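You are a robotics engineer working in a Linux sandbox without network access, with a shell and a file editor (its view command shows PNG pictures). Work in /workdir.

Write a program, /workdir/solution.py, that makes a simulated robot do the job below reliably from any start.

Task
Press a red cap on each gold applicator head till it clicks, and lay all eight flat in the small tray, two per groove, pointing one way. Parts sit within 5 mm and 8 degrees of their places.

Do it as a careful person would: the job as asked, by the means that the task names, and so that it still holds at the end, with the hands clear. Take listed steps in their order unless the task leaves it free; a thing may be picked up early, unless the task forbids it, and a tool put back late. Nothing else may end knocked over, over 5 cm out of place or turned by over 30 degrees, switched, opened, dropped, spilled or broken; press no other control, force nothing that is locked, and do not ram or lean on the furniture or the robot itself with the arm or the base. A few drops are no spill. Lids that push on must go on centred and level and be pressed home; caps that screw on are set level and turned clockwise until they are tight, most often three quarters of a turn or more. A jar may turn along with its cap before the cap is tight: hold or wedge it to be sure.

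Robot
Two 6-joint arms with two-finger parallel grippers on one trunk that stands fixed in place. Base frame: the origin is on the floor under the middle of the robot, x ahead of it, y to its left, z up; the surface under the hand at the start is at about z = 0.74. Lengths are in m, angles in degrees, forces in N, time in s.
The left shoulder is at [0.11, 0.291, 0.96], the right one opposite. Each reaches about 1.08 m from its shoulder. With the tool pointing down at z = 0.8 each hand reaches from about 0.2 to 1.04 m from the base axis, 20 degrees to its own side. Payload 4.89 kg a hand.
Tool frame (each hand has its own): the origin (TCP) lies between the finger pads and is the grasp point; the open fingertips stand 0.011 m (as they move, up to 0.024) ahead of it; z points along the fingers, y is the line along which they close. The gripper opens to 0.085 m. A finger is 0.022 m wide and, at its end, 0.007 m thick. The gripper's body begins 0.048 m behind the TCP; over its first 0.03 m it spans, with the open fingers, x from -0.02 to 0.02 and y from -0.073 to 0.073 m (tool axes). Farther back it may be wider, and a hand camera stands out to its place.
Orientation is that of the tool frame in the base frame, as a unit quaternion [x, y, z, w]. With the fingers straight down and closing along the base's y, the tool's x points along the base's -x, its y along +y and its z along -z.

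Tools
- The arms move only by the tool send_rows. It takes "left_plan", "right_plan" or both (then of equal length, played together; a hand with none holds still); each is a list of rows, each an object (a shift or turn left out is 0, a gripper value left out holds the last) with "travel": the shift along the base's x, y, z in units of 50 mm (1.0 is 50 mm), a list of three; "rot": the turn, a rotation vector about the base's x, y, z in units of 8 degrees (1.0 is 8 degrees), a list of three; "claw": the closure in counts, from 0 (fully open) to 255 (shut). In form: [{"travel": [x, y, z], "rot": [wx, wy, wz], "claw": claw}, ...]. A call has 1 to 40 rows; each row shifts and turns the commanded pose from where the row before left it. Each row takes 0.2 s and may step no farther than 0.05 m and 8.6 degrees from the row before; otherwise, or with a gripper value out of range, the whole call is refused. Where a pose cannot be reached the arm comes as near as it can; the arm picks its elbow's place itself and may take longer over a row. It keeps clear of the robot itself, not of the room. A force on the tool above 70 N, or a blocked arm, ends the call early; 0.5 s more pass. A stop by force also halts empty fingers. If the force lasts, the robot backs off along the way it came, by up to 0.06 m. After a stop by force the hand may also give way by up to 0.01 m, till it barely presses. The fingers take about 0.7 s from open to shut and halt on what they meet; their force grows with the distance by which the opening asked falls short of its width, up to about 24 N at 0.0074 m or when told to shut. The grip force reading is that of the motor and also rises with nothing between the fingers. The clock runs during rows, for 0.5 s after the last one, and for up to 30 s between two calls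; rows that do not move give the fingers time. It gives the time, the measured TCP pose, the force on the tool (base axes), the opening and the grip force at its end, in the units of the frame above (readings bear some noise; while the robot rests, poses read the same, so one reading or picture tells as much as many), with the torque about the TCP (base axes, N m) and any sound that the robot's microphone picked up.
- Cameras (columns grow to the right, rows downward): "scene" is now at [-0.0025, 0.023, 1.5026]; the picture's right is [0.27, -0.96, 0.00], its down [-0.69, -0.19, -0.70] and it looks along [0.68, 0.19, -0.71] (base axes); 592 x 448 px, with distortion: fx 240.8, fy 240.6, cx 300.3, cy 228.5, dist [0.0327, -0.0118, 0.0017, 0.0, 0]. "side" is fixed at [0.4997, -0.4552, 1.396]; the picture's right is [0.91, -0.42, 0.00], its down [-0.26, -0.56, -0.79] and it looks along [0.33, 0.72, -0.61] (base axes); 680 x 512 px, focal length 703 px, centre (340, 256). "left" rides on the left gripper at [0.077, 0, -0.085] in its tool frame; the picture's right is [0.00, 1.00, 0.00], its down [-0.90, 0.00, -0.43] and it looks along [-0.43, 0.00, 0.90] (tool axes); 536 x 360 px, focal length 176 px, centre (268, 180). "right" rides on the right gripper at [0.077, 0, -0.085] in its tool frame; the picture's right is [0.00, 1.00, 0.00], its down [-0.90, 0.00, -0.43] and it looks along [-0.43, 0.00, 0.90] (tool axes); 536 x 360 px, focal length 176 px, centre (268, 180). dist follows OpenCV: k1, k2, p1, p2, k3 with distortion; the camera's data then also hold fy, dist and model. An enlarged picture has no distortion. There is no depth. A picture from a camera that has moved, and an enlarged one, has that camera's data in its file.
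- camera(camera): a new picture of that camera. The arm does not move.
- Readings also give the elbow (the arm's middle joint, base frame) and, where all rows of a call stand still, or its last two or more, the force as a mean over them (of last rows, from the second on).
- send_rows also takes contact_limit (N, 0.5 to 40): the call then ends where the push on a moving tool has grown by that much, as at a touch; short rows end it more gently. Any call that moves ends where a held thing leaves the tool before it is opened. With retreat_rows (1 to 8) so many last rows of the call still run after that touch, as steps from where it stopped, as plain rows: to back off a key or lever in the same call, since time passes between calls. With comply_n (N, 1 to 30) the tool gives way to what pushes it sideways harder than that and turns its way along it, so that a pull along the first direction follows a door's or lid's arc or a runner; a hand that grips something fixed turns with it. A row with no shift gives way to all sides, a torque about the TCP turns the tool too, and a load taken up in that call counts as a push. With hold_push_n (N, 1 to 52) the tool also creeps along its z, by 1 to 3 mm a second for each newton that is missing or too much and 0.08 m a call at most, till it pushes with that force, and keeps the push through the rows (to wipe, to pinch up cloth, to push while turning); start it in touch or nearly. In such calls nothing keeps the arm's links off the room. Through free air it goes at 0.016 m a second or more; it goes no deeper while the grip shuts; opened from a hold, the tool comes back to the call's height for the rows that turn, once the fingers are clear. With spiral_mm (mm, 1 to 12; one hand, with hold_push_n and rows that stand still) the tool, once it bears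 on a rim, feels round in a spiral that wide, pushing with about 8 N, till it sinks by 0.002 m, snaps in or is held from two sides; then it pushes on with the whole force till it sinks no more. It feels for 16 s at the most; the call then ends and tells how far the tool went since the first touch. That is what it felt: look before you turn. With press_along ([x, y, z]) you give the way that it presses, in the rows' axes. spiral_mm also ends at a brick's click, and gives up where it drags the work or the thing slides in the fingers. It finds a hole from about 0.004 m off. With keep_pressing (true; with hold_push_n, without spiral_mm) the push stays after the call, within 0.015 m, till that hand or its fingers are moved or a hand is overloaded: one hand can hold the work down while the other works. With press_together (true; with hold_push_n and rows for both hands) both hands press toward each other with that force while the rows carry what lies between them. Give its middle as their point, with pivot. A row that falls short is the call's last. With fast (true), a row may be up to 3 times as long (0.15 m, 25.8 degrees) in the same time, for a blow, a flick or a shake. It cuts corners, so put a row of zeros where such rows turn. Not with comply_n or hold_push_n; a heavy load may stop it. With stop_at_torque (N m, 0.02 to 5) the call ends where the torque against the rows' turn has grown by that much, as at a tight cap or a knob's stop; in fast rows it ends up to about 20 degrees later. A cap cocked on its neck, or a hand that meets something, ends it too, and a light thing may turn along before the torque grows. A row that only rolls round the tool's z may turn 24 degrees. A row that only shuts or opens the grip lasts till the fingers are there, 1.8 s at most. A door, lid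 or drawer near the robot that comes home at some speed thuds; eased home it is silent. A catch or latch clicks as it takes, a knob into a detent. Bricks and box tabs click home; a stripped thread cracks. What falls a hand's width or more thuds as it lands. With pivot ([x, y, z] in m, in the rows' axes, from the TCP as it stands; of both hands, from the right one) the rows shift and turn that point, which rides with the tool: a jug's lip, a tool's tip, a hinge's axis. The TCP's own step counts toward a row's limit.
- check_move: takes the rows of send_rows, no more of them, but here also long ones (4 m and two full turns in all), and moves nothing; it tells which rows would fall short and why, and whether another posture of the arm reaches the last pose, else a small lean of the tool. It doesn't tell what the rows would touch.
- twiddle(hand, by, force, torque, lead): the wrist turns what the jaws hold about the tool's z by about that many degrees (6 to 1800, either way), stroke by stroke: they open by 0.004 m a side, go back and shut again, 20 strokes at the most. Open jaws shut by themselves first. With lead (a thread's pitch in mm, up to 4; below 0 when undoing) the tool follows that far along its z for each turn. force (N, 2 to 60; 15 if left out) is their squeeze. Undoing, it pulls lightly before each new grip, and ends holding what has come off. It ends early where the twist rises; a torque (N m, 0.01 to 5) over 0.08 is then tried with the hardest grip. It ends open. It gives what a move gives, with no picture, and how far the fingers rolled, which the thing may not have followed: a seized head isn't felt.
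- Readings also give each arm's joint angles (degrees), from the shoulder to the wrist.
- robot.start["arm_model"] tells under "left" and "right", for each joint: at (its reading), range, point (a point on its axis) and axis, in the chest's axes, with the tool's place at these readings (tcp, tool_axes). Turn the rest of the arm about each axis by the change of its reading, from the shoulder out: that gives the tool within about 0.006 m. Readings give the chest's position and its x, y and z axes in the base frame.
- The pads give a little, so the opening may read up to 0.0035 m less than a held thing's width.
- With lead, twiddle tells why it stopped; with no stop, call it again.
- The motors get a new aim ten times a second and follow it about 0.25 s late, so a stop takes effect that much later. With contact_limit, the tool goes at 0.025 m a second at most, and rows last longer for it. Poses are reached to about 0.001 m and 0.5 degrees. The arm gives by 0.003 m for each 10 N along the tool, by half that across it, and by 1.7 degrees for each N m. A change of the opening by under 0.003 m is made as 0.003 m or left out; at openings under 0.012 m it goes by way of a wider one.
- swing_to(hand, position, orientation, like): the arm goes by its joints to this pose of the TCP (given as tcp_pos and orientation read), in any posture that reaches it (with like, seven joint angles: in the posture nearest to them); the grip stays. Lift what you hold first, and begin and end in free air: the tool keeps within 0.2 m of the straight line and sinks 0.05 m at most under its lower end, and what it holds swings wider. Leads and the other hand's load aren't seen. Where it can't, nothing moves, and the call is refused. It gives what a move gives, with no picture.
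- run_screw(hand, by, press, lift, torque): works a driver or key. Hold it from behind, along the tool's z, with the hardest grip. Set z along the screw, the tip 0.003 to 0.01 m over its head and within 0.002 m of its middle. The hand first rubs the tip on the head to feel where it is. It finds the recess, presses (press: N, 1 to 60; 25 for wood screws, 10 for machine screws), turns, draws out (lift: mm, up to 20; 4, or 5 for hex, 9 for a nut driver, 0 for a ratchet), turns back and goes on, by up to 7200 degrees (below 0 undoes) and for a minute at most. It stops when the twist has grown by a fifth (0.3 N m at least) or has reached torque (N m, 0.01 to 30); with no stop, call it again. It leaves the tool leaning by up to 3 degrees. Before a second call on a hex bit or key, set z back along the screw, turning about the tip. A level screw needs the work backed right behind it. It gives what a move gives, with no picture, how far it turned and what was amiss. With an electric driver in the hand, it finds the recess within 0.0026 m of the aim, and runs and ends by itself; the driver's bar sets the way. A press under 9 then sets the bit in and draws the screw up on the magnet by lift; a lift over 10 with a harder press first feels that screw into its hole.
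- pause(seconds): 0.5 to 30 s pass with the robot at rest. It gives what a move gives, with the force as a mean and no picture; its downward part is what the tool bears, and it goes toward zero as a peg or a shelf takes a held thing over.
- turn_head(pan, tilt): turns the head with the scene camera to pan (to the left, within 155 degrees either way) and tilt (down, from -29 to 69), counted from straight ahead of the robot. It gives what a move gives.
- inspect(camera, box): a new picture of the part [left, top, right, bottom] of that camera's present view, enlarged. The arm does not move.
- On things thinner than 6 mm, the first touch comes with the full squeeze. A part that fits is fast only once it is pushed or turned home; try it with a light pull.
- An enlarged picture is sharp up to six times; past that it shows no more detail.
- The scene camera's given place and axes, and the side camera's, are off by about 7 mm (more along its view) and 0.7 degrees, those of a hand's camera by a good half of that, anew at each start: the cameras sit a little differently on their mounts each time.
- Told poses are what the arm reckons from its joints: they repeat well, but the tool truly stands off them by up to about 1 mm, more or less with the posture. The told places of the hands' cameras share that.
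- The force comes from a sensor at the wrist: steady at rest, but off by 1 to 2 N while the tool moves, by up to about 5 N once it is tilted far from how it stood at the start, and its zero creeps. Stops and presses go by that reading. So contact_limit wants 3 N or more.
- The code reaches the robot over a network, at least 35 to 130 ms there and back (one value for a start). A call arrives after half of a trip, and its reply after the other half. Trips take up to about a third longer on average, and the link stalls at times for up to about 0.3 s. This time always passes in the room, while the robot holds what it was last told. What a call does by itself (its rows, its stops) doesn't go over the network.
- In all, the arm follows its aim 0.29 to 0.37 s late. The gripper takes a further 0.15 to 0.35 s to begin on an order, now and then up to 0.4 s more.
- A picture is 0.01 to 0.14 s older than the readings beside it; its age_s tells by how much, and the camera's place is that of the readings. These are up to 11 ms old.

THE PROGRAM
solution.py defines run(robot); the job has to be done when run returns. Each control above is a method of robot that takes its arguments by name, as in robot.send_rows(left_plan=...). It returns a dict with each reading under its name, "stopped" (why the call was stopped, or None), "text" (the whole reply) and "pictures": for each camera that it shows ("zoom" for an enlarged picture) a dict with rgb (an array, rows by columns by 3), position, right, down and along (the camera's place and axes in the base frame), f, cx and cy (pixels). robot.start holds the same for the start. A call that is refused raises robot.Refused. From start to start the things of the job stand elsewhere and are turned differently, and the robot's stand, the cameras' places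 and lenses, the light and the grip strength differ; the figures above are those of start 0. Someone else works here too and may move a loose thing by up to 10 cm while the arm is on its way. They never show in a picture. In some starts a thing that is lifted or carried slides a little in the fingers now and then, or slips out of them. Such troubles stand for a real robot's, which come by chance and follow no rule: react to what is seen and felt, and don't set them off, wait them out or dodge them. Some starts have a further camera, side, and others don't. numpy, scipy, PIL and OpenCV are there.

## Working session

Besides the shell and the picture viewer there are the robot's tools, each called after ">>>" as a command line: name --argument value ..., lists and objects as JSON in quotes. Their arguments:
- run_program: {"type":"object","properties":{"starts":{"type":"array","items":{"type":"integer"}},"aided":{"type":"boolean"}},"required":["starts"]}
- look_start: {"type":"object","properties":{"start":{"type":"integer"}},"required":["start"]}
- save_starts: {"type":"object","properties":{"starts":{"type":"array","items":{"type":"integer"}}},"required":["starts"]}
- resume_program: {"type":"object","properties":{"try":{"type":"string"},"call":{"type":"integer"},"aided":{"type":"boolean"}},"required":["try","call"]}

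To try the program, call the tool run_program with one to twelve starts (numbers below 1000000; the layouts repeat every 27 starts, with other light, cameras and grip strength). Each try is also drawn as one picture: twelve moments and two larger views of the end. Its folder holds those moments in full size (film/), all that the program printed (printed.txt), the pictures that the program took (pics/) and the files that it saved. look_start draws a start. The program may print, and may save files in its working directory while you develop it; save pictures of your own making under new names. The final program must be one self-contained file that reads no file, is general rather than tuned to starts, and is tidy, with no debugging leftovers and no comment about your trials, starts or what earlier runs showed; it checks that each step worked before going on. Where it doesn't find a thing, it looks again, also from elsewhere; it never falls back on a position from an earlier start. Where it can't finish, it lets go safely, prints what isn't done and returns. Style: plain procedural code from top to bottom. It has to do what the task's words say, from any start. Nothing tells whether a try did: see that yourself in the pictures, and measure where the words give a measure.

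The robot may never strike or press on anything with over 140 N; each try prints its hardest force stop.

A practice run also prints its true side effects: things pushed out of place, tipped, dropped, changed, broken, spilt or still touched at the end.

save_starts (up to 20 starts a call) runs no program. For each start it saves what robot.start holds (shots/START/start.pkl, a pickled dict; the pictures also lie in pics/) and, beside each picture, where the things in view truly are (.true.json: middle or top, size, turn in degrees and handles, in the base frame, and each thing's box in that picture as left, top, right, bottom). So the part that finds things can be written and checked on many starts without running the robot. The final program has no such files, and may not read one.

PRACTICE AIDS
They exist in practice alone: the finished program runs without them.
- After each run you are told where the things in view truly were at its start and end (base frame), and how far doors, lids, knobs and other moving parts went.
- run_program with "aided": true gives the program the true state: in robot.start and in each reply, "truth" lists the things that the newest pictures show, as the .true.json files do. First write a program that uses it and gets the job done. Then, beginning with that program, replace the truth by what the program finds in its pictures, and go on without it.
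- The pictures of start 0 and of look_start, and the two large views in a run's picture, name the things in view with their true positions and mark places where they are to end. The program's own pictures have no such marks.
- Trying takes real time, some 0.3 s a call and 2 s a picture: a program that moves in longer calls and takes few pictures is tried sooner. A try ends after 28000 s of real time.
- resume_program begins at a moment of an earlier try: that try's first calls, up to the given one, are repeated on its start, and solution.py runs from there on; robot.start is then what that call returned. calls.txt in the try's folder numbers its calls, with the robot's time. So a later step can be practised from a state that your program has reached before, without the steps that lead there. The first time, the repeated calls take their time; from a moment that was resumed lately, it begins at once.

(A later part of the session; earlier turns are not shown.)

```bash
cd /workdir; sed -n 820,1210p dev/main.py
```

```text
    if state_of(job, part) in ('groove', 'placed') and norm(found.pose[:3, 3] - part.pose[:3, 3]) > 0.012:
        raise RuntimeError('things in the tray have moved')
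    if part.kind == 'cap' and found.pose[:3, 0] @ part.pose[:3, 0] < 0:
        found.pose = found.pose @ turn(z=180)
    part.mouth_known &= bool(found.pose[:3, 0] @ part.pose[:3, 0] > 0.8)
    part.pose = found.pose if found.pose[2, 2] > -0.1 else found.pose @ turn(x=180)
    part.out, part.error = 0.0 if part.clicked else found.out, found.error
    if part.kind == 'cap' and not part.mouth_known:
        find_mouth(view, part)


# ---------------------------------------------------------------- grasping

def holds(part, purpose):
    """Ways to hold a part: closing axis, width, point on its x, least and wanted depth, cost."""
    middle = -0.012 if part.kind == 'head' else 0.0
    if purpose == 'insert':
        return [(1, WIDTH, -LENGTH['head'] / 2, 0.002, 0.0045, 0)]
    if purpose == 'lay':
        return [(1, WIDTH, 0.0, 0.002, 0.0025, 0)]
    if purpose == 'squeeze':
        return [(0, length(part), 0.0, 0.004, 0.007, 0)]
    return [(1, WIDTH, middle, 0.0015, 0.005, 0), (2, THICKNESS, middle, 0.002, 0.005, 8),
            (0, length(part), 0.0, 0.002 if part.kind == 'head' else -0.005, 0.005, 6)]


def spare_height(job, tool, gap, widest=None):
    """How high the fingertips stand over the table or tray under them."""
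    tips = apply(tool, tip_corners(gap, widest))
    return (tips[:, 2] - job.table - TRAY_HEIGHT * over_tray(job, tips, 0.001)).min()


def plan_grasp(job, part, purpose, then=()):
    """The best grasp of a part that also lets the hand bring it to the poses `then`."""
    rough = purpose == 'move'
    here, near, options = tool_pose(job), obstacles(job, part), []
    for hold, sign in itertools.product(holds(part, purpose), (1, -1)):
        closing = sign * part.pose[:3, hold[0]]
        if abs(closing[2]) > 0.6:
            continue
        down = closing[2] * closing - (0, 0, 1)
        down /= norm(down)
        square = frame(np.c_[np.cross(closing, down), closing, down], apply(part.pose, [hold[2], 0, 0]))
        base = hold[5] + 0.01 * norm(turn_between(here, square))
        base += 4 * (purpose == 'insert' and square[:3, 0] @ part.pose[:3, 0] < 0)
        rolls, twists = (0, -4, 4, -8, 8) if rough else (0,), (0, -15, 15, -30, 30) if rough else (0,)
        for pitch, roll in itertools.product(range(-35, 36, 5), rolls):
            tool = square @ turn(x=roll) @ turn(y=pitch)
            slants = np.degrees(np.arccos(np.minimum(np.abs(tool[:3, 2] @ np.c_[(0, 0, 1), part.pose[:3, 2]]), 1)))
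            for twist, margin in itertools.product(twists, (0.014, 0.0055)):
                cost = base + 0.008 * slants @ slants + 1.2 * abs(roll) + 0.4 * abs(twist) + 3 * (margin < 0.01)
                options.append((cost, len(options), hold, tool, roll, twist, margin))
    best = None
    for cost, _, (_, width, _, least, wanted, _), square, roll, twist, margin in sorted(options):
        if best and cost >= best.cost:
            break
        opening = min(OPEN, width + margin + 0.0005 * abs(twist))
        advance = shift(z=wanted - fingertip(width))
        tool = square @ turn(z=twist) @ advance
        short = max(0.0, 0.0013 - spare_height(job, tool, width, opening)) / -tool[2, 2]
        if wanted - short < least + width / 3 * np.radians(abs(roll)) or opening < width + 0.005:
            continue
        tool = tool @ shift(z=-short)
        grip = inv(square @ advance @ shift(z=-short)) @ part.pose
        spare = min([room(job, tool), room(job, tool @ shift(z=-0.035))] + [room(job, pose @ inv(grip)) for pose in then])
        if spare < 0:
            continue
        clear = clearance(tool @ shift(z=fingertip(width) - fingertip(opening)), opening, near)
        cost += 400 * max(0.0, 0.02 - spare) + 3000 * max(0.0, 0.004 - clear)
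        if (rough or clear > 0.001) and (best is None or cost < best.cost):
            best = SimpleNamespace(cost=cost, tool=tool, grip=grip, opening=opening, width=width)
    return best


def approach(job, part, purpose, then=()):
    """Hover over a part and look at it; its grasp, or None if it is no longer fit for it."""
    grasp, state = plan_grasp(job, part, purpose, then), state_of(job, part)
    if grasp is None:
        raise RuntimeError('a %s cannot be reached' % part.kind)
    travel(job, raised(job, grasp.tool, grasp.opening), grasp.opening)
    examine(job, part)
    return plan_grasp(job, part, purpose, then) if state_of(job, part) == state else None


def straddle(job, grasp):
    """Bring the open fingers down round the part."""
    hover, here = raised(job, grasp.tool, grasp.opening), tool_pose(job)
    if norm(hover[:3, 3] - here[:3, 3]) > 0.01 or norm(turn_between(here, hover)) > 6:
        travel(job, hover, grasp.opening)
    elif abs(finger_gap(job) - grasp.opening) > 0.003:
        set_gap(job, grasp.opening)
    if descend(job, grasp.tool) > 0.002:
        raise RuntimeError('the fingers met something on the way down')


def take(job, part, grasp, tolerance):
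    """Grip a part and make sure by the opening that it is held."""
    straddle(job, grasp)
    asked = grasp.width - 0.0055
    set_gap(job, asked)
    if not grasp.width - 0.0042 < finger_gap(job) < grasp.width + tolerance:
        set_gap(job, grasp.opening)
        raise RuntimeError('the grip on a %s failed' % part.kind)
    job.parts = [other for other in job.parts if other is not part]
    job.held = SimpleNamespace(part=part, grip=grasp.grip, asked=asked)


def carried(job, tool):
    part = new_part(job.held.part.kind, tool @ job.held.grip, job.held.part.out)
    part.clicked = True
    return part


def check_hold(job):
    """See whether the part has slid in the fingers, and allow for it."""
    tool = tool_pose(job)
    expected = carried(job, tool)
    sight = sight_of(job, look(job, points_of(expected), 0.012), expected, 0.008)
    found = fit([sight], expected, IN_HAND, tool[:3, :3]) if sight else expected
    if found.error > POOR_FIT:
        raise RuntimeError('the part does not sit in the fingers as it did')
    camera = sight.camera
    moved = norm(project(camera, points_of(found)) - project(camera, points_of(expected))).max()
    if moved * pixel_size(camera, expected.pose[:3, 3]) > 0.002:
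        job.held.grip = inv(tool) @ found.pose


def let_go(job, pose, margin):
    """Open the fingers; the part should then lie at this pose."""
    part, job.held = job.held.part, None
    part.pose = pose
    job.parts.append(part)
    set_gap(job, min(OPEN, finger_gap(job) + margin))


def work_spots(job, near, yaw):
    """Poses on the bare table with room to work, the handiest first."""
    space = free_space(job, [])
    places = GRID[::3, ::3][space[::3, ::3] > 0.03]
    places = places[np.abs(norm(places - job.shoulder[:2]) - 0.61) < 0.25]
    remote = norm(places - near[:2])
    heads = np.array([part.pose[:2, 3] for part in job.parts if part.kind == 'head']).reshape(-1, 2)
    if len(heads):
        remote = remote + 0.4 * norm(places[:, None] - heads).min(1)
    yaws = np.arange(-180, 180, 30)
    widths = np.array([lane_width(space, places, yaw + change) for change in yaws])
    cost = remote + 0.0004 * np.abs(yaws)[:, None] + 5 * np.maximum(0.05 - widths, 0) + 1.0 * (widths < 0.038)
    for index in np.argsort(cost, axis=None)[:6000]:
        change, place = np.unravel_index(index, cost.shape)
        spot = shift(*places[place], job.table) @ turn(z=yaw + yaws[change])
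        if all(room(job, spot @ pointing_down((x, 0, 0.028), 180)) > 0.02 for x in (-0.075, 0)):
            yield spot


def put_down(job):
    """Lay what the hand holds flat on a bare spot of the table."""
    part = job.held.part
    if job.held.grip[2, 2] > 0:
        job.held.grip = job.held.grip @ turn(x=180)
    tool = lying(part.kind) @ inv(job.held.grip)
    lean = lean_of(tool)
    tool = spin(-lean * max(0.0, 1 - 25 / max(norm(lean), 1))) @ tool
    lowest = min(points_of(carried(job, tool))[:, 2].min(), apply(tool, tip_corners(finger_gap(job)))[:, 2].min())
    tool = shift(z=-lowest - 0.002) @ tool
    for attempt in range(3):
        now = carried(job, tool_pose(job)).pose
        spot = next((s for s in work_spots(job, now[:3, 3], yaw_of(now)) if room(job, s @ tool) > 0.01), None)
        if spot is None:
            raise RuntimeError('there is no room to put a part down')
        travel(job, raised(job, spot @ tool, finger_gap(job), straight_up=True))
        if descend(job, spot @ tool) < 0.008 or attempt == 2:
            return let_go(job, spot @ lying(part.kind), 0.012)
        job.bare &= norm(GRID - spot[:2, 3]) > 0.05


# ---------------------------------------------------------------- the steps of the job

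def move_aside(job, part):
    """Bring a part from a groove or an awkward place to a bare spot."""
    grasp = approach(job, part, 'move')
    if grasp:
        take(job, part, grasp, 0.015)
        put_down(job)


def check_cap(job, cap):
    """Look at a cap along its length to see how it lies and which end is open."""
    approach(job, cap, 'lay')
    if not cap.mouth_known and state_of(job, cap) == 'table':
        raise RuntimeError('the mouth of a cap does not show')


def entry_poses(cap):
    """The head before the cap's mouth, and slid in as far as the cap lets it."""
    before = -(LENGTH['cap'] + LENGTH['head']) / 2 - 0.008
    return [cap.pose @ shift(before), cap.pose @ shift(-0.003)]


def insert(job, head, cap):
    """Take a head by its collar and slide it into a lying cap."""
    grasp = approach(job, head, 'insert', entry_poses(cap))
    if grasp is None:
        return
    take(job, head, grasp, 0.002)
    travel(job, raised(job, entry_poses(cap)[0] @ inv(job.held.grip), WIDTH, straight_up=True))
    check_hold(job)
    if job.held.grip[0, 0] > 0:
        examine(job, cap)
    start, end = (pose @ inv(job.held.grip) for pose in entry_poses(cap))
    if state_of(job, cap) != 'table' or not cap.mouth_known or room(job, start) < 0:
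        raise RuntimeError('the cap has been moved')
    if not 0 < descend(job, shift(z=-0.003) @ start, slow=0.007) < 0.008:
        raise RuntimeError('the head did not come down on the table')
    here = tool_pose(job)
    end[2, 3] = here[2, 3]
    if send(job, rows_between(here, end, 0.004) + [{}], contact_limit=8):
        send(job, [{}])
    job.parts = [part for part in job.parts if part is not cap]
    reached = inv(cap.pose) @ carried(job, tool_pose(job)).pose
    job.held.part = new_part('pair', cap.pose, 0.004)
    let_go(job, cap.pose @ shift(reached[0, 3] + (length(job.held.part) - LENGTH['head']) / 2), 0.010)


def squeeze(job, pair):
    """Press cap and head together end to end till they click."""
    grasp = approach(job, pair, 'squeeze')
    if grasp is None:
        return
    straddle(job, grasp)
    for _ in range(2):
        set_gap(job, 0.0)
        spare = finger_gap(job) - LENGTH['pair']
        pair.clicked = -0.002 < spare < (0.0012 if 'snap' in job.reading['text'] else 0.0008)
        set_gap(job, min(OPEN, max(finger_gap(job), LENGTH['pair']) + 0.012))
        if pair.clicked:
            pair.out = 0.0
            return
    raise RuntimeError('a cap did not click')


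def free_slot(job):
    """A place in a groove that holds no bare cap, beside a finished part if there is one."""
    slots = []
    for groove in range(len(GROOVES)):
        inside = [p for p in job.parts if over_tray(job, p.pose[:3, 3]) and groove_of(job, p) == groove]
        if len(inside) == 1 and state_of(job, inside[0]) == 'placed':
            other = (inv(job.tray.pose) @ inside[0].pose)[1, 3]
            slots.insert(0, (groove, (other - 3 * np.sign(other) * SLOT) / 2))
        elif not inside:
            slots.append((groove, -SLOT))
    return slots[0] if slots else None


def lay(job, pair, slot):
    """Take a finished part by its sides and lower it into its place."""
    grasp = approach(job, pair, 'lay', [slot_pose(job, *slot)])
    if grasp is None:
        return
    take(job, pair, grasp, 0.002)
    travel(job, raised(job, slot_pose(job, *slot) @ inv(job.held.grip), WIDTH, straight_up=True))
    follow_tray(job)
    check_hold(job)
    tool = slot_pose(job, *slot) @ inv(job.held.grip)
    tool = shift(z=max(0.0, 0.0008 - spare_height(job, tool, WIDTH))) @ tool
    if descend(job, tool) > 0.003:
        raise RuntimeError('the part did not go down into its groove')
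    let_go(job, slot_pose(job, *slot), 0.008)
    travel(job, raised(job, tool_pose(job), finger_gap(job)))
    examine(job, pair)


def next_step(job):
    """The most pressing step with its arguments, or None when nothing is left to do."""
    def among(kinds, *states):
        found = [p for p in job.parts if p.kind in kinds and state_of(job, p) in states and hitches(p) < 5]
        return sorted(found, key=hitches)

    def hitches(part):
        return sum(norm(part.pose[:2, 3] - place) < 0.02 for place in job.troubles)

    def fits(part, purpose, then=()):
        return hitches(part) < 2 and plan_grasp(job, part, purpose, then) is not None

    for part in among(LENGTH, 'astray') + among(['pair'], 'groove'):
        return move_aside, part
    slot = free_slot(job)
    for pair in among(['pair'], 'table'):
        if not pair.clicked:
            return (squeeze, pair) if fits(pair, 'squeeze') else (move_aside, pair)
        if slot:
            return (lay, pair, slot) if fits(pair, 'lay', [slot_pose(job, *slot)]) else (move_aside, pair)
    heads = among(['head'], 'table')
    for cap in among(['cap'], 'table') if heads else []:
        if not cap.mouth_known:
            return (check_cap, cap) if fits(cap, 'lay') else (move_aside, cap)
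        start = entry_poses(cap)[0] @ pointing_down((-0.022, 0, 0.02), 180)
        if (lane_width(free_space(job, [cap]), cap.pose[:2, 3], yaw_of(cap.pose)) < 0.03
                or max(room(job, start), room(job, start @ turn(z=180))) < 0.005):
            return move_aside, cap
        head = min(heads, key=lambda p: norm(p.pose[:2, 3] - cap.pose[:2, 3]) + 0.1 * hitches(p))
        return (insert, head, cap) if fits(head, 'insert', entry_poses(cap)) else (move_aside, head)
    caps = among(['cap'], 'groove') if heads else []
    grooves = [groove_of(job, cap) for cap in caps]
    for cap in sorted(caps, key=lambda p: (hitches(p) // 2, grooves.count(groove_of(job, p)), -groove_of(job, p))):
        return move_aside, cap
    return None


def placed_count(job):
    return sum(state_of(job, part) == 'placed' for part in job.parts)


def prepare(job):
    """Find the tray and the room round it, feel the table and calibrate the camera."""
    job.parts = []
    map_table(job, [seek_tray(job)])
    feel_table(job)
    calibrate(job)


def park_right_arm(robot):
    here = shift(*robot.start['right_tcp_pos'])
    robot.send_rows(right_plan=rows_between(here, shift(0.42, -0.5, max(1.1, here[2, 3])), 0.045))


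def withdraw(job):
    """Set down anything still held and lift the hand clear."""
    try:
        if job.held:
            put_down(job)
    except (RuntimeError, job.robot.Refused):
        if job.held:
            descend(job, shift(z=-0.04) @ tool_pose(job))
            let_go(job, carried(job, tool_pose(job)).pose, 0.012)
    here = tool_pose(job)
    rows = rows_between(here, shift(z=max(0.0, job.table + 0.15 - here[2, 3])) @ here, 0.02)
    job.robot.send_rows(left_plan=rows)


def run(robot):
    start = robot.start
    job = SimpleNamespace(robot=robot, reading=start, table=0.74, mount=np.zeros(6), cast=None, tray=None,
                          parts=[], held=None, troubles=[])
    job.shoulder = np.add(start['chest position'], start['arm_model']['left']['point'][0])
    job.lens = camera_of(start['pictures']['left'], job.mount)
    job.lens.pose = inv(tool_pose(job)) @ job.lens.pose
    job.lens_size = start['pictures']['left']['rgb'].shape[1::-1]
    park_right_arm(robot)

    prepared, surveyed, idle_surveys, hitches = False, False, 0, 0
    for _ in range(MAX_STEPS):
        step = None
        try:
            if not prepared:
                prepare(job)
                prepared = True
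            if job.held:
                put_down(job)
            if not surveyed:
                survey(job, wide=idle_surveys > 1)
                surveyed = True
                if placed_count(job) == COUNT:
                    break
            step = next_step(job)
            if step is None:
                surveyed, idle_surveys = False, idle_surveys + 1
                if idle_surveys > 3:
                    break
            else:
                place = step[1].pose[:2, 3].copy()
                step[0](job, *step[1:])
        except (RuntimeError, robot.Refused) as hitch:
            print('Hitch:', hitch)
            surveyed, hitches = False, hitches + 1
            if step:
                job.troubles.append(place)
            if hitches >= MAX_HITCHES:
                break

    withdraw(job)
    done = placed_count(job)
    if done == COUNT:
        print('All eight heads are capped and lie in the tray.')
    else:
        print('Not done: %d of the %d capped heads are not in their places in the tray.' % (COUNT - done, COUNT))
```

```bash
cd /workdir; cat dev/shim.py; cat dev/build.sh; cat dev/rep.py; cat dev/t1.py
```

```text
# ======== development shim ========
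import time as _time, traceback as _tb, pickle as _pk
np.set_printoptions(precision=1,suppress=True,linewidth=200)
_LOG=[]; _N=[0]; _J=[None]
def _log(*a):
    j=_J[0]; _LOG.append('%6.1f p%03d '%(j.reading['t'] if j else 0,_N[0])+' '.join(str(x) for x in a))
def _ps(p):
    return '%s%s yaw %.1f up %.2f out %.1f err %.2f'%(p.kind,p.pose[:3,3]*1000,yaw_of(p.pose),p.pose[2,2],p.out*1000,p.error)
def _wrap(name,after=None,before=None):
    f=globals()[name]
    def g(job,*a,**k):
        _J[0]=job; t=_time.process_time()
        b=before(job,*a,**k) if before else None
        try: r=f(job,*a,**k)
        except RuntimeError as e:
            if not hasattr(e,'seen'): e.seen=1; _log('!! in',name,':',e)
            raise
        if after: after(job,r,b,_time.process_time()-t,*a,**k)
        return r
    g.__name__=name
    globals()[name]=g
def _send(job,r,b,dt,rows,**k):
    x=[l for l in job.reading['text'].split('\n') if 'heard' in l or 'short' in l or 'reach' in l]
    if x or (job.reading['stopped'] and not k): _log('   send',job.reading['stopped'],x)
_wrap('send',_send)
def _look(job,r,b,dt,*a,**k): _N[0]+=1
_wrap('look',_look)
_wrap('travel')
_wrap('descend',lambda job,r,b,dt,goal,**k:_log('   descend missing %.1f'%(r*1000),'err',(tool_pose(job)[:3,3]-goal[:3,3])*1000,'F',job.reading['left_wrist_force']))
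_wrap('set_gap',lambda job,r,b,dt,gap:_log('   gap asked %.1f got %.1f force %.1f'%(gap*1000,finger_gap(job)*1000,job.reading['left_grasp_force'])))
_wrap('examine',lambda job,r,b,dt,p:_log('  examine',_ps(p),state_of(job,p),'moved',(p.pose[:3,3]-b[:3,3])*1000,'%.1f'%norm(turn_between(b,p.pose)),'mouth' if p.mouth_known else ''),lambda job,p:p.pose.copy())
_wrap('follow_tray',lambda job,r,b,dt:_log('  tray',_ps(job.tray),'moved',(job.tray.pose[:3,3]-b[:3,3])*1000,'%.2f'%norm(turn_between(b,job.tray.pose))),lambda job:job.tray.pose.copy())
_wrap('feel_table',lambda job,r,b,dt:_log('table %.1f'%(job.table*1000)))
_wrap('calibrate',lambda job,r,b,dt:_log('calibrated',np.round(job.mount,2).tolist(),_ps(job.tray),'cpu %.1f'%dt))
def _survey(job,r,b,dt,**k):
    _log('SURVEY',_ps(job.tray),'wall',job.wall[0]*100,'%.3f'%job.wall[1],{c:sum(p.kind==c for p in job.parts) for c in LENGTH},'cpu %.1f'%dt)
    for p in job.parts: _log('      ',_ps(p),state_of(job,p))
    im=np.dstack([job.bare*120+80*(job.to_tall<0),job.bare*120,job.bare*200]).astype('u1')
    im[cells(job.clutter)]=(255,255,0)
    for p in [job.tray]+job.parts: im[cells(points_of(p))]={'tray':(255,255,255),'cap':(255,0,0),'head':(255,200,0),'pair':(0,255,0)}[p.kind]
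    im[np.abs(GRID@job.wall[0]-job.wall[1])<0.002]=(255,0,255)
    cv2.imwrite('map%03d.png'%_N[0],im[::-1,::-1,::-1])
_wrap('survey',_survey)
_wrap('seek_tray',lambda job,r,b,dt:_log('seek',_ps(job.tray)))
def _st(job,r,b,dt,g): pass
_wrap('straddle',None,lambda job,g:_log('  grasp cost %.1f open %.1f lean'%(g.cost,g.opening*1000),lean_of(g.tool)[:2],'roll %.0f room %.0f'%(arm_posture(job,g.tool)[1],room(job,g.tool)*1000),'q7',job.reading['left_joint angles'][-1]))
_wrap('take'); _wrap('put_down',lambda job,r,b,dt:_log('  put',_ps(job.parts[-1])))
_fit=fit
def fit(sights,part,freedoms,axes=np.eye(3)):
    r=_fit(sights,part,freedoms,axes)
    if freedoms is IN_HAND: _log('  hold',part.kind,'shift',axes.T@(r.pose[:3,3]-part.pose[:3,3])*1000,'pitch %.1f err %.2f (was %.2f)'%((axes.T@turn_between(part.pose,r.pose))[1],r.error,error_of(sights,part)))
    return r
_wrap('check_hold',lambda job,r,b,dt:None if job.held.grip is b else _log('  ADOPTED slide'),lambda job:job.held.grip)
for _n in ('move_aside','check_cap','insert','squeeze','lay'):
    _wrap(_n,None,lambda job,p,*a,_n=_n:_log(_n.upper(),_ps(p),state_of(job,p)))
_run=run
def run(robot):
    t=_time.time()
    try: _run(robot)
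    except Exception: _LOG.append(_tb.format_exc()); print(_tb.format_exc()[-600:])
    _log('real %.0f cpu %.0f'%(_time.time()-t,_time.process_time()))
    open('log.txt','w').write('\n'.join(_LOG)+'\n')
#!/bin/bash
cd /workdir; if [ "$1" = clean ]; then cp dev/main.py solution.py; else cat dev/main.py dev/shim.py $@ > solution.py; fi; python3 -c "import solution" && wc -l solution.py
import sys,glob,json,pickle; sys.path.insert(0,'/workdir/dev')
from main import *
import main
from PIL import Image
np.set_printoptions(precision=2,suppress=True,linewidth=200)
def pic(run,n):
    fs=sorted(f for f in glob.glob(f'/workdir/runs/{run}/pics/*zoom*.png'))
    f=fs[n-1]; j=json.load(open(f[:-4]+'.json')); j['rgb']=np.array(Image.open(f).convert('RGB')); return j
def mont(ims,cols,name='a.png'):
    ims=list(ims)+[np.zeros_like(ims[0])]*(-len(ims)%cols)
    cv2.imwrite('/workdir/'+name,np.vstack([np.hstack(ims[i:i+cols]) for i in range(0,len(ims),cols)])[...,::-1])
def fake(picture,reading,mount=np.zeros(6),cast=None,tray=None,table=0.74,parts=()):
    job=SimpleNamespace(robot=SimpleNamespace(inspect=lambda **k:{'pictures':{'zoom':picture}}),reading=reading,table=table,mount=mount,cast=cast,tray=tray,parts=list(parts),held=None,troubles=[],lens_size=(536,360),shoulder=np.array([.06,.42,.96]))
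    return job,look(job)
def draw(view,sights,part,im=None,tol=0.5):
    im=view.rgb.copy() if im is None else im
    for s in sights:
        E=np.concatenate(list(s.edges.values()))
        for e,r in zip(E,misfits([s],part)): cv2.circle(im,tuple(np.round(e).astype(int).tolist()),1,(255,0,255) if r>tol else (0,0,255) if r<-tol else (0,255,0),-1)
    for g in pieces(part).values():
        for p in g: cv2.polylines(im,[cv2.convexHull(np.round(project(view.camera,p)).astype('i4'))],True,(255,255,0),1)
    return im
def ps(p): return '%s%s yaw %.1f up %.2f out %.1f err %.2f'%(p.kind,p.pose[:3,3]*1000,yaw_of(p.pose),p.pose[2,2],p.out*1000,p.error)
from rep import *
ims=[]; ERR={}
for s in (0,2,5,7,12,19):
    D=pickle.load(open(f'/workdir/runs/007_start{s}/data.pkl','rb'))
    job,v=fake(*D['o0']); cast=job.cast; tray=find_tray(job,v); job.tray=tray
    seen=[]
    for k in range(8):
        j,v=fake(*D['k%d'%k],cast=cast,tray=tray); seen.append((v,sight_of(j,v,tray,0.03)))
    def res(x):
        t=nudged(tray,x[6:]@np.eye(7)[ON_PLANE])
        for v,sg in seen: sg.camera=camera_of(v.picture,x[:6])
        return np.r_[misfits([a for _,a in seen],t),x[3:6]]
    x=solve(res,9); x=x+solve(lambda y:res(x+y),9); res(x); tray=nudged(tray,x[6:]@np.eye(7)[ON_PLANE]); mount=x[:6]
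    print('==',s,mount,ps(tray),np.array([error_of([a],tray) for _,a in seen]))
    T=[t for t in D['truth'] if 'tray' in t['name']][0]; off=tray.pose[:3,3]-[*T['centre'][:2],0.74]
    caps=[new_part('cap',shift(*(t['centre'][:2]+off[:2]),0.752)@turn(z=t['yaw']-90)) for t in D['truth'] if 'cap' in t['name']]
    for key in ('k1','k2','k3','k7','c0'):
        j,v=fake(*D[key],mount=mount,cast=cast,tray=tray); im=v.rgb.copy(); R=[]
        for c in caps:
            if key=='c0' and norm(c.pose[:2,3]-D[key][1]['left_tcp_pos'][:2])>0.01: continue
            f=refit(j,v,c,0.012)
            if f is None: continue
            sg=sight_of(j,v,f,0.003); z=fit([sg],f,[0,1,2,5]); R.append(np.r_[(f.pose[:2,3]-c.pose[:2,3])*1000,wrap(yaw_of(f.pose)-yaw_of(c.pose)),f.error,z.pose[2,3]*1000-752]); draw(v,[sg],f,im)
        R=np.array(R); print('  ',key,'mean',R.mean(0),'max',np.abs(R).max(0))
        if s in(0,2,19) and key in('k1','c0'): ims.append(im)
    for k in (0,1):
        P=np.array(D['ct%d'%k][1]['left_tcp_pos']); c=new_part('cap',shift(*P[:2],0.749)@turn(z=-90)); S=[]; o=[]
        for key in ('ct%d'%k,'cv0','cv1'):
            j,v=fake(*D[key],mount=mount,cast=cast,tray=tray); f=refit(j,v,c,0.012); S.append(sight_of(j,v,f,0.003)); o.append(np.r_[(f.pose[:2,3]-c.pose[:2,3])*1000,f.error])
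            if k==0 and s in(0,2,19) and key=='cv1': ims.insert(len(ims),draw(v,S[-1:],f))
        print('   table',*o,ps(fit(S,f,ANY_WAY)))
mont(ims,3)
```

```bash
cd /workdir; wc -l runs/008_start0/log.txt; sed -n 1,130p runs/008_start0/log.txt | cut -c1-170
```

```text
879 runs/008_start0/log.txt
   5.9 p001 seek tray[676.9 238.5 740. ] yaw 1.3 up 1.00 out 0.0 err 0.75
  15.3 p001    descend missing 7.8 err [-0.4  0.2  7.8] F [-0.3, 0.0, 0.9]
  15.3 p001 table 739.8
  38.5 p009 calibrated [-5.14, -3.39, 4.13, -0.08, -0.19, -0.31] tray[671.3 231.5 739.8] yaw 1.5 up 1.00 out 0.0 err inf cpu 0.6
  46.8 p013 SURVEY tray[671.7 231.7 739.8] yaw 1.4 up 1.00 out 0.0 err 0.12 wall [ -0.7 100. ] 0.680 {'head': 8, 'cap': 8, 'pair': 0} cpu 1.7
  46.8 p013        cap[698.7 201.3 762.8] yaw -86.8 up 1.00 out 0.0 err 1.12 astray
  46.8 p013        cap[593.5 203.  762.8] yaw -87.1 up 1.00 out 0.0 err 0.81 astray
  46.8 p013        cap[646.  203.4 762.8] yaw -87.9 up 1.00 out 0.0 err 0.99 astray
  46.8 p013        cap[750.9 206.7 762.8] yaw -89.8 up 1.00 out 0.0 err 0.80 astray
  46.8 p013        cap[589.5 257.3 751.8] yaw -89.1 up 1.00 out 0.0 err 1.22 groove
  46.8 p013        cap[697.5 260.9 762.8] yaw -89.2 up 1.00 out 0.0 err 1.02 astray
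  46.8 p013        cap[644.8 259.9 762.8] yaw -87.6 up 1.00 out 0.0 err 1.01 astray
  46.8 p013        cap[749.8 261.7 762.8] yaw -88.1 up 1.00 out 0.0 err 0.96 astray
  46.8 p013        head[659.2  83.1 746.6] yaw 102.7 up 0.99 out 0.0 err 0.53 table
  46.8 p013        head[591.9 115.  746.6] yaw 73.4 up 0.99 out 0.0 err 0.44 table
  46.8 p013        head[780.9 119.7 746.6] yaw 90.7 up 0.99 out 0.0 err 0.39 table
  46.8 p013        head[877.  151.2 746.6] yaw 19.6 up 0.99 out 0.0 err 0.88 table
  46.8 p013        head[835.7 360.2 746.6] yaw 81.6 up 0.99 out 0.0 err 1.14 table
  46.8 p013        head[600.3 390.9 746.6] yaw 62.8 up 0.99 out 0.0 err 1.54 table
  46.8 p013        head[768.1 379.5 746.6] yaw -23.7 up 0.99 out 0.0 err 0.82 table
  46.8 p013        head[717.6  46.7 746.6] yaw -95.7 up 0.99 out 0.0 err 0.47 table
  46.8 p013 MOVE_ASIDE cap[698.7 201.3 762.8] yaw -86.8 up 1.00 out 0.0 err 1.12 astray
  54.8 p015   examine cap[698.1 202.  753.4] yaw -88.4 up 1.00 out 0.0 err 0.56 groove moved [-0.6  0.8 -9.4] 5.3 mouth
  54.8 p015 MOVE_ASIDE cap[593.5 203.  762.8] yaw -87.1 up 1.00 out 0.0 err 0.81 astray
  66.6 p017   examine cap[593.8 202.2 759. ] yaw -93.9 up 0.97 out 0.0 err 0.79 astray moved [ 0.4 -0.8 -3.8] 15.5 mouth
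  66.6 p017   grasp cost 8.9 open 56.0 lean [ 9.9 -5.7] roll 9 room 63 q7 -168.6
  75.5 p017    descend missing 0.0 err [-0.2 -0.   0.1] F [-0.2, 0.4, 0.5]
  76.9 p017    gap asked 36.5 got 36.5 force 0.2
  78.2 p017    gap asked 56.0 got 56.5 force 0.1
  78.2 p017 !! in take : the grip on a cap failed
  88.3 p021 SURVEY tray[672.4 232.8 739.8] yaw 1.0 up 1.00 out 0.0 err 0.13 wall [ -1.1 100. ] 0.678 {'head': 8, 'cap': 8, 'pair': 0} cpu 2.0
  88.3 p021        cap[699.  202.1 762.8] yaw -89.5 up 1.00 out 0.0 err 1.19 astray
  88.3 p021        cap[646.2 204.6 762.8] yaw -89.6 up 1.00 out 0.0 err 0.92 astray
  88.3 p021        cap[593.5 206.4 762.8] yaw -88.9 up 1.00 out 0.0 err 0.86 astray
  88.3 p021        cap[751.6 207.1 762.8] yaw -89.3 up 1.00 out 0.0 err 0.82 astray
  88.3 p021        cap[589.9 258.9 751.8] yaw -88.2 up 1.00 out 0.0 err 1.23 groove
  88.3 p021        cap[698.1 261.8 762.8] yaw -88.8 up 1.00 out 0.0 err 1.00 astray
  88.3 p021        cap[750.9 262.5 762.8] yaw -88.3 up 1.00 out 0.0 err 0.96 astray
  88.3 p021        cap[645.8 261.3 762.8] yaw -88.8 up 1.00 out 0.0 err 0.97 astray
  88.3 p021        head[592.  114.9 746.6] yaw 73.5 up 0.99 out 0.0 err 0.41 table
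  88.3 p021        head[781.  119.5 746.6] yaw 90.4 up 0.99 out 0.0 err 0.36 table
  88.3 p021        head[877.7 151.4 746.6] yaw 19.6 up 0.99 out 0.0 err 1.01 table
  88.3 p021        head[835.7 360.4 746.6] yaw 80.7 up 0.99 out 0.0 err 1.06 table
  88.3 p021        head[599.9 389.9 746.6] yaw 61.8 up 0.99 out 0.0 err 1.42 table
  88.3 p021        head[768.1 379.4 746.6] yaw -24.0 up 0.99 out 0.0 err 0.82 table
  88.3 p021        head[717.6  46.6 746.6] yaw -95.0 up 0.99 out 0.0 err 0.50 table
  88.3 p021        head[659.2  82.5 746.6] yaw 104.8 up 0.99 out 0.0 err 1.03 table
  88.3 p021 MOVE_ASIDE cap[699.  202.1 762.8] yaw -89.5 up 1.00 out 0.0 err 1.19 astray
  96.5 p023   examine cap[698.6 203.2 753.7] yaw -88.2 up 0.99 out 0.0 err 0.57 groove moved [-0.4  1.1 -9.1] 6.2 mouth
  96.5 p023 MOVE_ASIDE cap[646.2 204.6 762.8] yaw -89.6 up 1.00 out 0.0 err 0.92 astray
 103.8 p025   examine cap[643.4 204.9 757. ] yaw -84.9 up 0.98 out 0.0 err 0.96 astray moved [-2.8  0.4 -5.8] 13.9 mouth
 103.8 p025   grasp cost 18.0 open 56.0 lean [ 8.4 -9.3] roll 16 room 55 q7 8.1
 108.7 p025    descend missing 0.0 err [-0.6 -0.3 -0.2] F [0.2, 0.5, 0.8]
 110.0 p025    gap asked 36.5 got 36.0 force 0.0
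 111.4 p025    gap asked 56.0 got 56.0 force 0.0
 111.4 p025 !! in take : the grip on a cap failed
 121.2 p029 SURVEY tray[672.3 234.8 739.8] yaw 0.7 up 1.00 out 0.0 err 0.13 wall [ -1.4 100. ] 0.677 {'head': 8, 'cap': 8, 'pair': 0} cpu 2.0
 121.2 p029        cap[698.7 204.1 762.8] yaw -89.1 up 1.00 out 0.0 err 1.16 astray
 121.2 p029        cap[751.3 208.8 762.8] yaw -89.8 up 1.00 out 0.0 err 0.77 astray
 121.2 p029        cap[646.1 208.6 762.8] yaw -89.4 up 1.00 out 0.0 err 0.98 astray
 121.2 p029        cap[593.4 208.9 762.8] yaw -88.8 up 1.00 out 0.0 err 0.84 astray
 121.2 p029        cap[592.8 259.  762.8] yaw -90.9 up 1.00 out 0.0 err 1.00 astray
 121.2 p029        cap[698.  263.6 762.8] yaw -89.2 up 1.00 out 0.0 err 0.94 astray
 121.2 p029        cap[750.8 264.1 762.8] yaw -88.4 up 1.00 out 0.0 err 0.95 astray
 121.2 p029        cap[645.9 263.5 762.8] yaw -88.8 up 1.00 out 0.0 err 0.99 astray
 121.2 p029        head[591.9 115.2 746.6] yaw 73.4 up 0.99 out 0.0 err 0.43 table
 121.2 p029        head[780.9 119.9 746.6] yaw 90.4 up 0.99 out 0.0 err 0.43 table
 121.2 p029        head[877.6 151.8 746.6] yaw 19.3 up 0.99 out 0.0 err 0.95 table
 121.2 p029        head[835.8 361.1 746.6] yaw 80.2 up 0.99 out 0.0 err 1.00 table
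 121.2 p029        head[600.  391.2 746.6] yaw 63.4 up 0.99 out 0.0 err 1.52 table
 121.2 p029        head[768.1 379.7 746.6] yaw -23.5 up 0.99 out 0.0 err 0.79 table
 121.2 p029        head[717.1  46.6 746.6] yaw -94.3 up 0.99 out 0.0 err 0.59 table
 121.2 p029        head[659.   82.3 746.6] yaw 105.2 up 0.99 out 0.0 err 1.17 table
 121.2 p029 MOVE_ASIDE cap[698.7 204.1 762.8] yaw -89.1 up 1.00 out 0.0 err 1.16 astray
 129.5 p031   examine cap[698.1 204.3 754.4] yaw -89.5 up 1.00 out 0.0 err 0.52 groove moved [-0.7  0.2 -8.5] 5.7 mouth
 129.5 p031 MOVE_ASIDE cap[751.3 208.8 762.8] yaw -89.8 up 1.00 out 0.0 err 0.77 astray
 136.9 p033   examine cap[751.3 208.8 756.3] yaw -85.5 up 0.98 out 0.0 err 0.93 astray moved [ 0.  -0.1 -6.5] 12.6 mouth
 136.9 p033   grasp cost 19.0 open 56.0 lean [ 8.1 -4.4] roll 14 room 64 q7 6.6
 142.1 p033    descend missing 0.0 err [-0.5 -0.5 -0.2] F [0.1, 0.1, 0.8]
 143.5 p033    gap asked 36.5 got 36.0 force 0.2
 144.8 p033    gap asked 56.0 got 56.0 force 0.2
 144.8 p033 !! in take : the grip on a cap failed
 154.8 p037 SURVEY tray[672.  236.3 739.8] yaw 1.4 up 1.00 out 0.0 err 0.13 wall [  0. 100.] 0.688 {'head': 8, 'cap': 8, 'pair': 0} cpu 1.7
 154.8 p037        cap[698.9 205.8 762.8] yaw -89.0 up 1.00 out 0.0 err 1.21 astray
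 154.8 p037        cap[646.5 209.8 762.8] yaw -88.2 up 1.00 out 0.0 err 0.96 astray
 154.8 p037        cap[593.5 209.6 762.8] yaw -88.2 up 1.00 out 0.0 err 0.84 astray
 154.8 p037        cap[751.1 212.7 762.8] yaw -88.3 up 1.00 out 0.0 err 0.81 astray
 154.8 p037        cap[592.4 259.5 762.8] yaw -90.2 up 1.00 out 0.0 err 1.06 astray
 154.8 p037        cap[697.7 265.5 762.8] yaw -89.0 up 1.00 out 0.0 err 0.96 astray
 154.8 p037        cap[645.1 264.7 762.8] yaw -88.6 up 1.00 out 0.0 err 1.03 astray
 154.8 p037        cap[750.4 266.4 762.8] yaw -87.2 up 1.00 out 0.0 err 0.99 astray
 154.8 p037        head[592.1 115.1 746.6] yaw 73.0 up 0.99 out 0.0 err 0.43 table
 154.8 p037        head[781.  119.7 746.6] yaw 90.6 up 0.99 out 0.0 err 0.38 table
 154.8 p037        head[877.5 151.5 746.6] yaw 19.4 up 0.99 out 0.0 err 0.86 table
 154.8 p037        head[835.8 360.9 746.6] yaw 80.4 up 0.99 out 0.0 err 1.00 table
 154.8 p037        head[600.4 390.9 746.6] yaw 62.4 up 0.99 out 0.0 err 1.48 table
 154.8 p037        head[768.1 379.5 746.6] yaw -23.4 up 0.99 out 0.0 err 0.82 table
 154.8 p037        head[717.8  46.5 746.6] yaw -95.2 up 0.99 out 0.0 err 0.54 table
 154.8 p037        head[659.3  82.4 746.6] yaw 104.7 up 0.99 out 0.0 err 1.04 table
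 154.8 p037 MOVE_ASIDE cap[698.9 205.8 762.8] yaw -89.0 up 1.00 out 0.0 err 1.21 astray
 162.7 p039   examine cap[697.7 206.3 754.4] yaw -88.2 up 1.00 out 0.0 err 0.64 groove moved [-1.2  0.4 -8.4] 5.7 mouth
 162.7 p039 MOVE_ASIDE cap[592.4 259.5 762.8] yaw -90.2 up 1.00 out 0.0 err 1.06 astray
 170.0 p041   examine cap[589.4 261.  753. ] yaw -88.6 up 1.00 out 0.0 err 0.36 groove moved [-3.   1.5 -9.8] 4.3 mouth
 170.0 p041 MOVE_ASIDE cap[697.7 265.5 762.8] yaw -89.0 up 1.00 out 0.0 err 0.96 astray
 177.2 p043   examine cap[696.7 264.5 754.7] yaw -89.3 up 0.99 out 0.0 err 0.49 astray moved [-1.  -1.  -8.1] 7.0 mouth
 177.2 p043   grasp cost 12.2 open 56.0 lean [-2.2 10. ] roll 1 room 81 q7 2.7
 182.1 p043    descend missing 0.0 err [ 0.2 -0.1 -0.4] F [0.1, -1.2, -0.1]
 184.2 p043    gap asked 36.5 got 42.8 force 19.1
 190.8 p043    descend missing 6.1 err [0.2 0.1 6.1] F [0.1, -0.7, 0.2]
 192.2 p043    gap asked 54.8 got 55.3 force 0.0
 192.2 p043   put cap[676.  384.  748.8] yaw -89.1 up 1.00 out 0.0 err 0.49
 192.2 p043 MOVE_ASIDE cap[645.1 264.7 762.8] yaw -88.6 up 1.00 out 0.0 err 1.03 astray
 199.5 p045   examine cap[642.1 264.7 755.1] yaw -89.7 up 0.99 out 0.0 err 0.76 astray moved [-2.9  0.  -7.7] 7.0 mouth
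 199.5 p045   grasp cost 26.4 open 47.5 lean [-5.2 -0. ] roll -0 room 72 q7 2.7
 205.4 p045    descend missing 0.0 err [ 0.3 -0.2 -0.5] F [0.0, -0.1, 0.5]
 206.8 p045    gap asked 36.5 got 42.8 force 15.7
 213.8 p045    descend missing 7.1 err [0.7 0.3 7.1] F [-0.5, 0.1, 0.3]
 215.1 p045    gap asked 54.8 got 54.8 force 0.1
 215.1 p045   put cap[832.  228.  748.8] yaw -89.5 up 1.00 out 0.0 err 0.76
 215.1 p045 MOVE_ASIDE cap[750.4 266.4 762.8] yaw -87.2 up 1.00 out 0.0 err 0.99 astray
 222.2 p047   examine cap[749.9 266.8 755.7] yaw -90.6 up 0.99 out 0.0 err 0.71 astray moved [-0.5  0.5 -7.1] 8.7 mouth
 222.2 p047   grasp cost 24.9 open 56.0 lean [-6.1  5.1] roll -2 room 77 q7 3.7
 227.5 p047    descend missing 0.0 err [ 0.5  0.1 -0.3] F [0.1, -0.7, 0.2]
 229.2 p047    gap asked 36.5 got 36.5 force 0.9
 230.6 p047    gap asked 56.0 got 56.5 force 0.0
 230.6 p047 !! in take : the grip on a cap failed
 240.8 p051 SURVEY tray[671.  237.1 739.8] yaw 1.1 up 1.00 out 0.0 err 0.13 wall [ -0.8 100. ] 0.680 {'head': 7, 'cap': 8, 'pair': 0} cpu 2.1
 240.8 p051        cap[697.6 206.5 762.8] yaw -87.5 up 1.00 out 0.0 err 1.20 astray
 240.8 p051        cap[644.9 210.8 762.8] yaw -88.5 up 1.00 out 0.0 err 0.92 astray
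 240.8 p051        cap[592.3 210.6 762.8] yaw -88.7 up 1.00 out 0.0 err 0.85 astray
```

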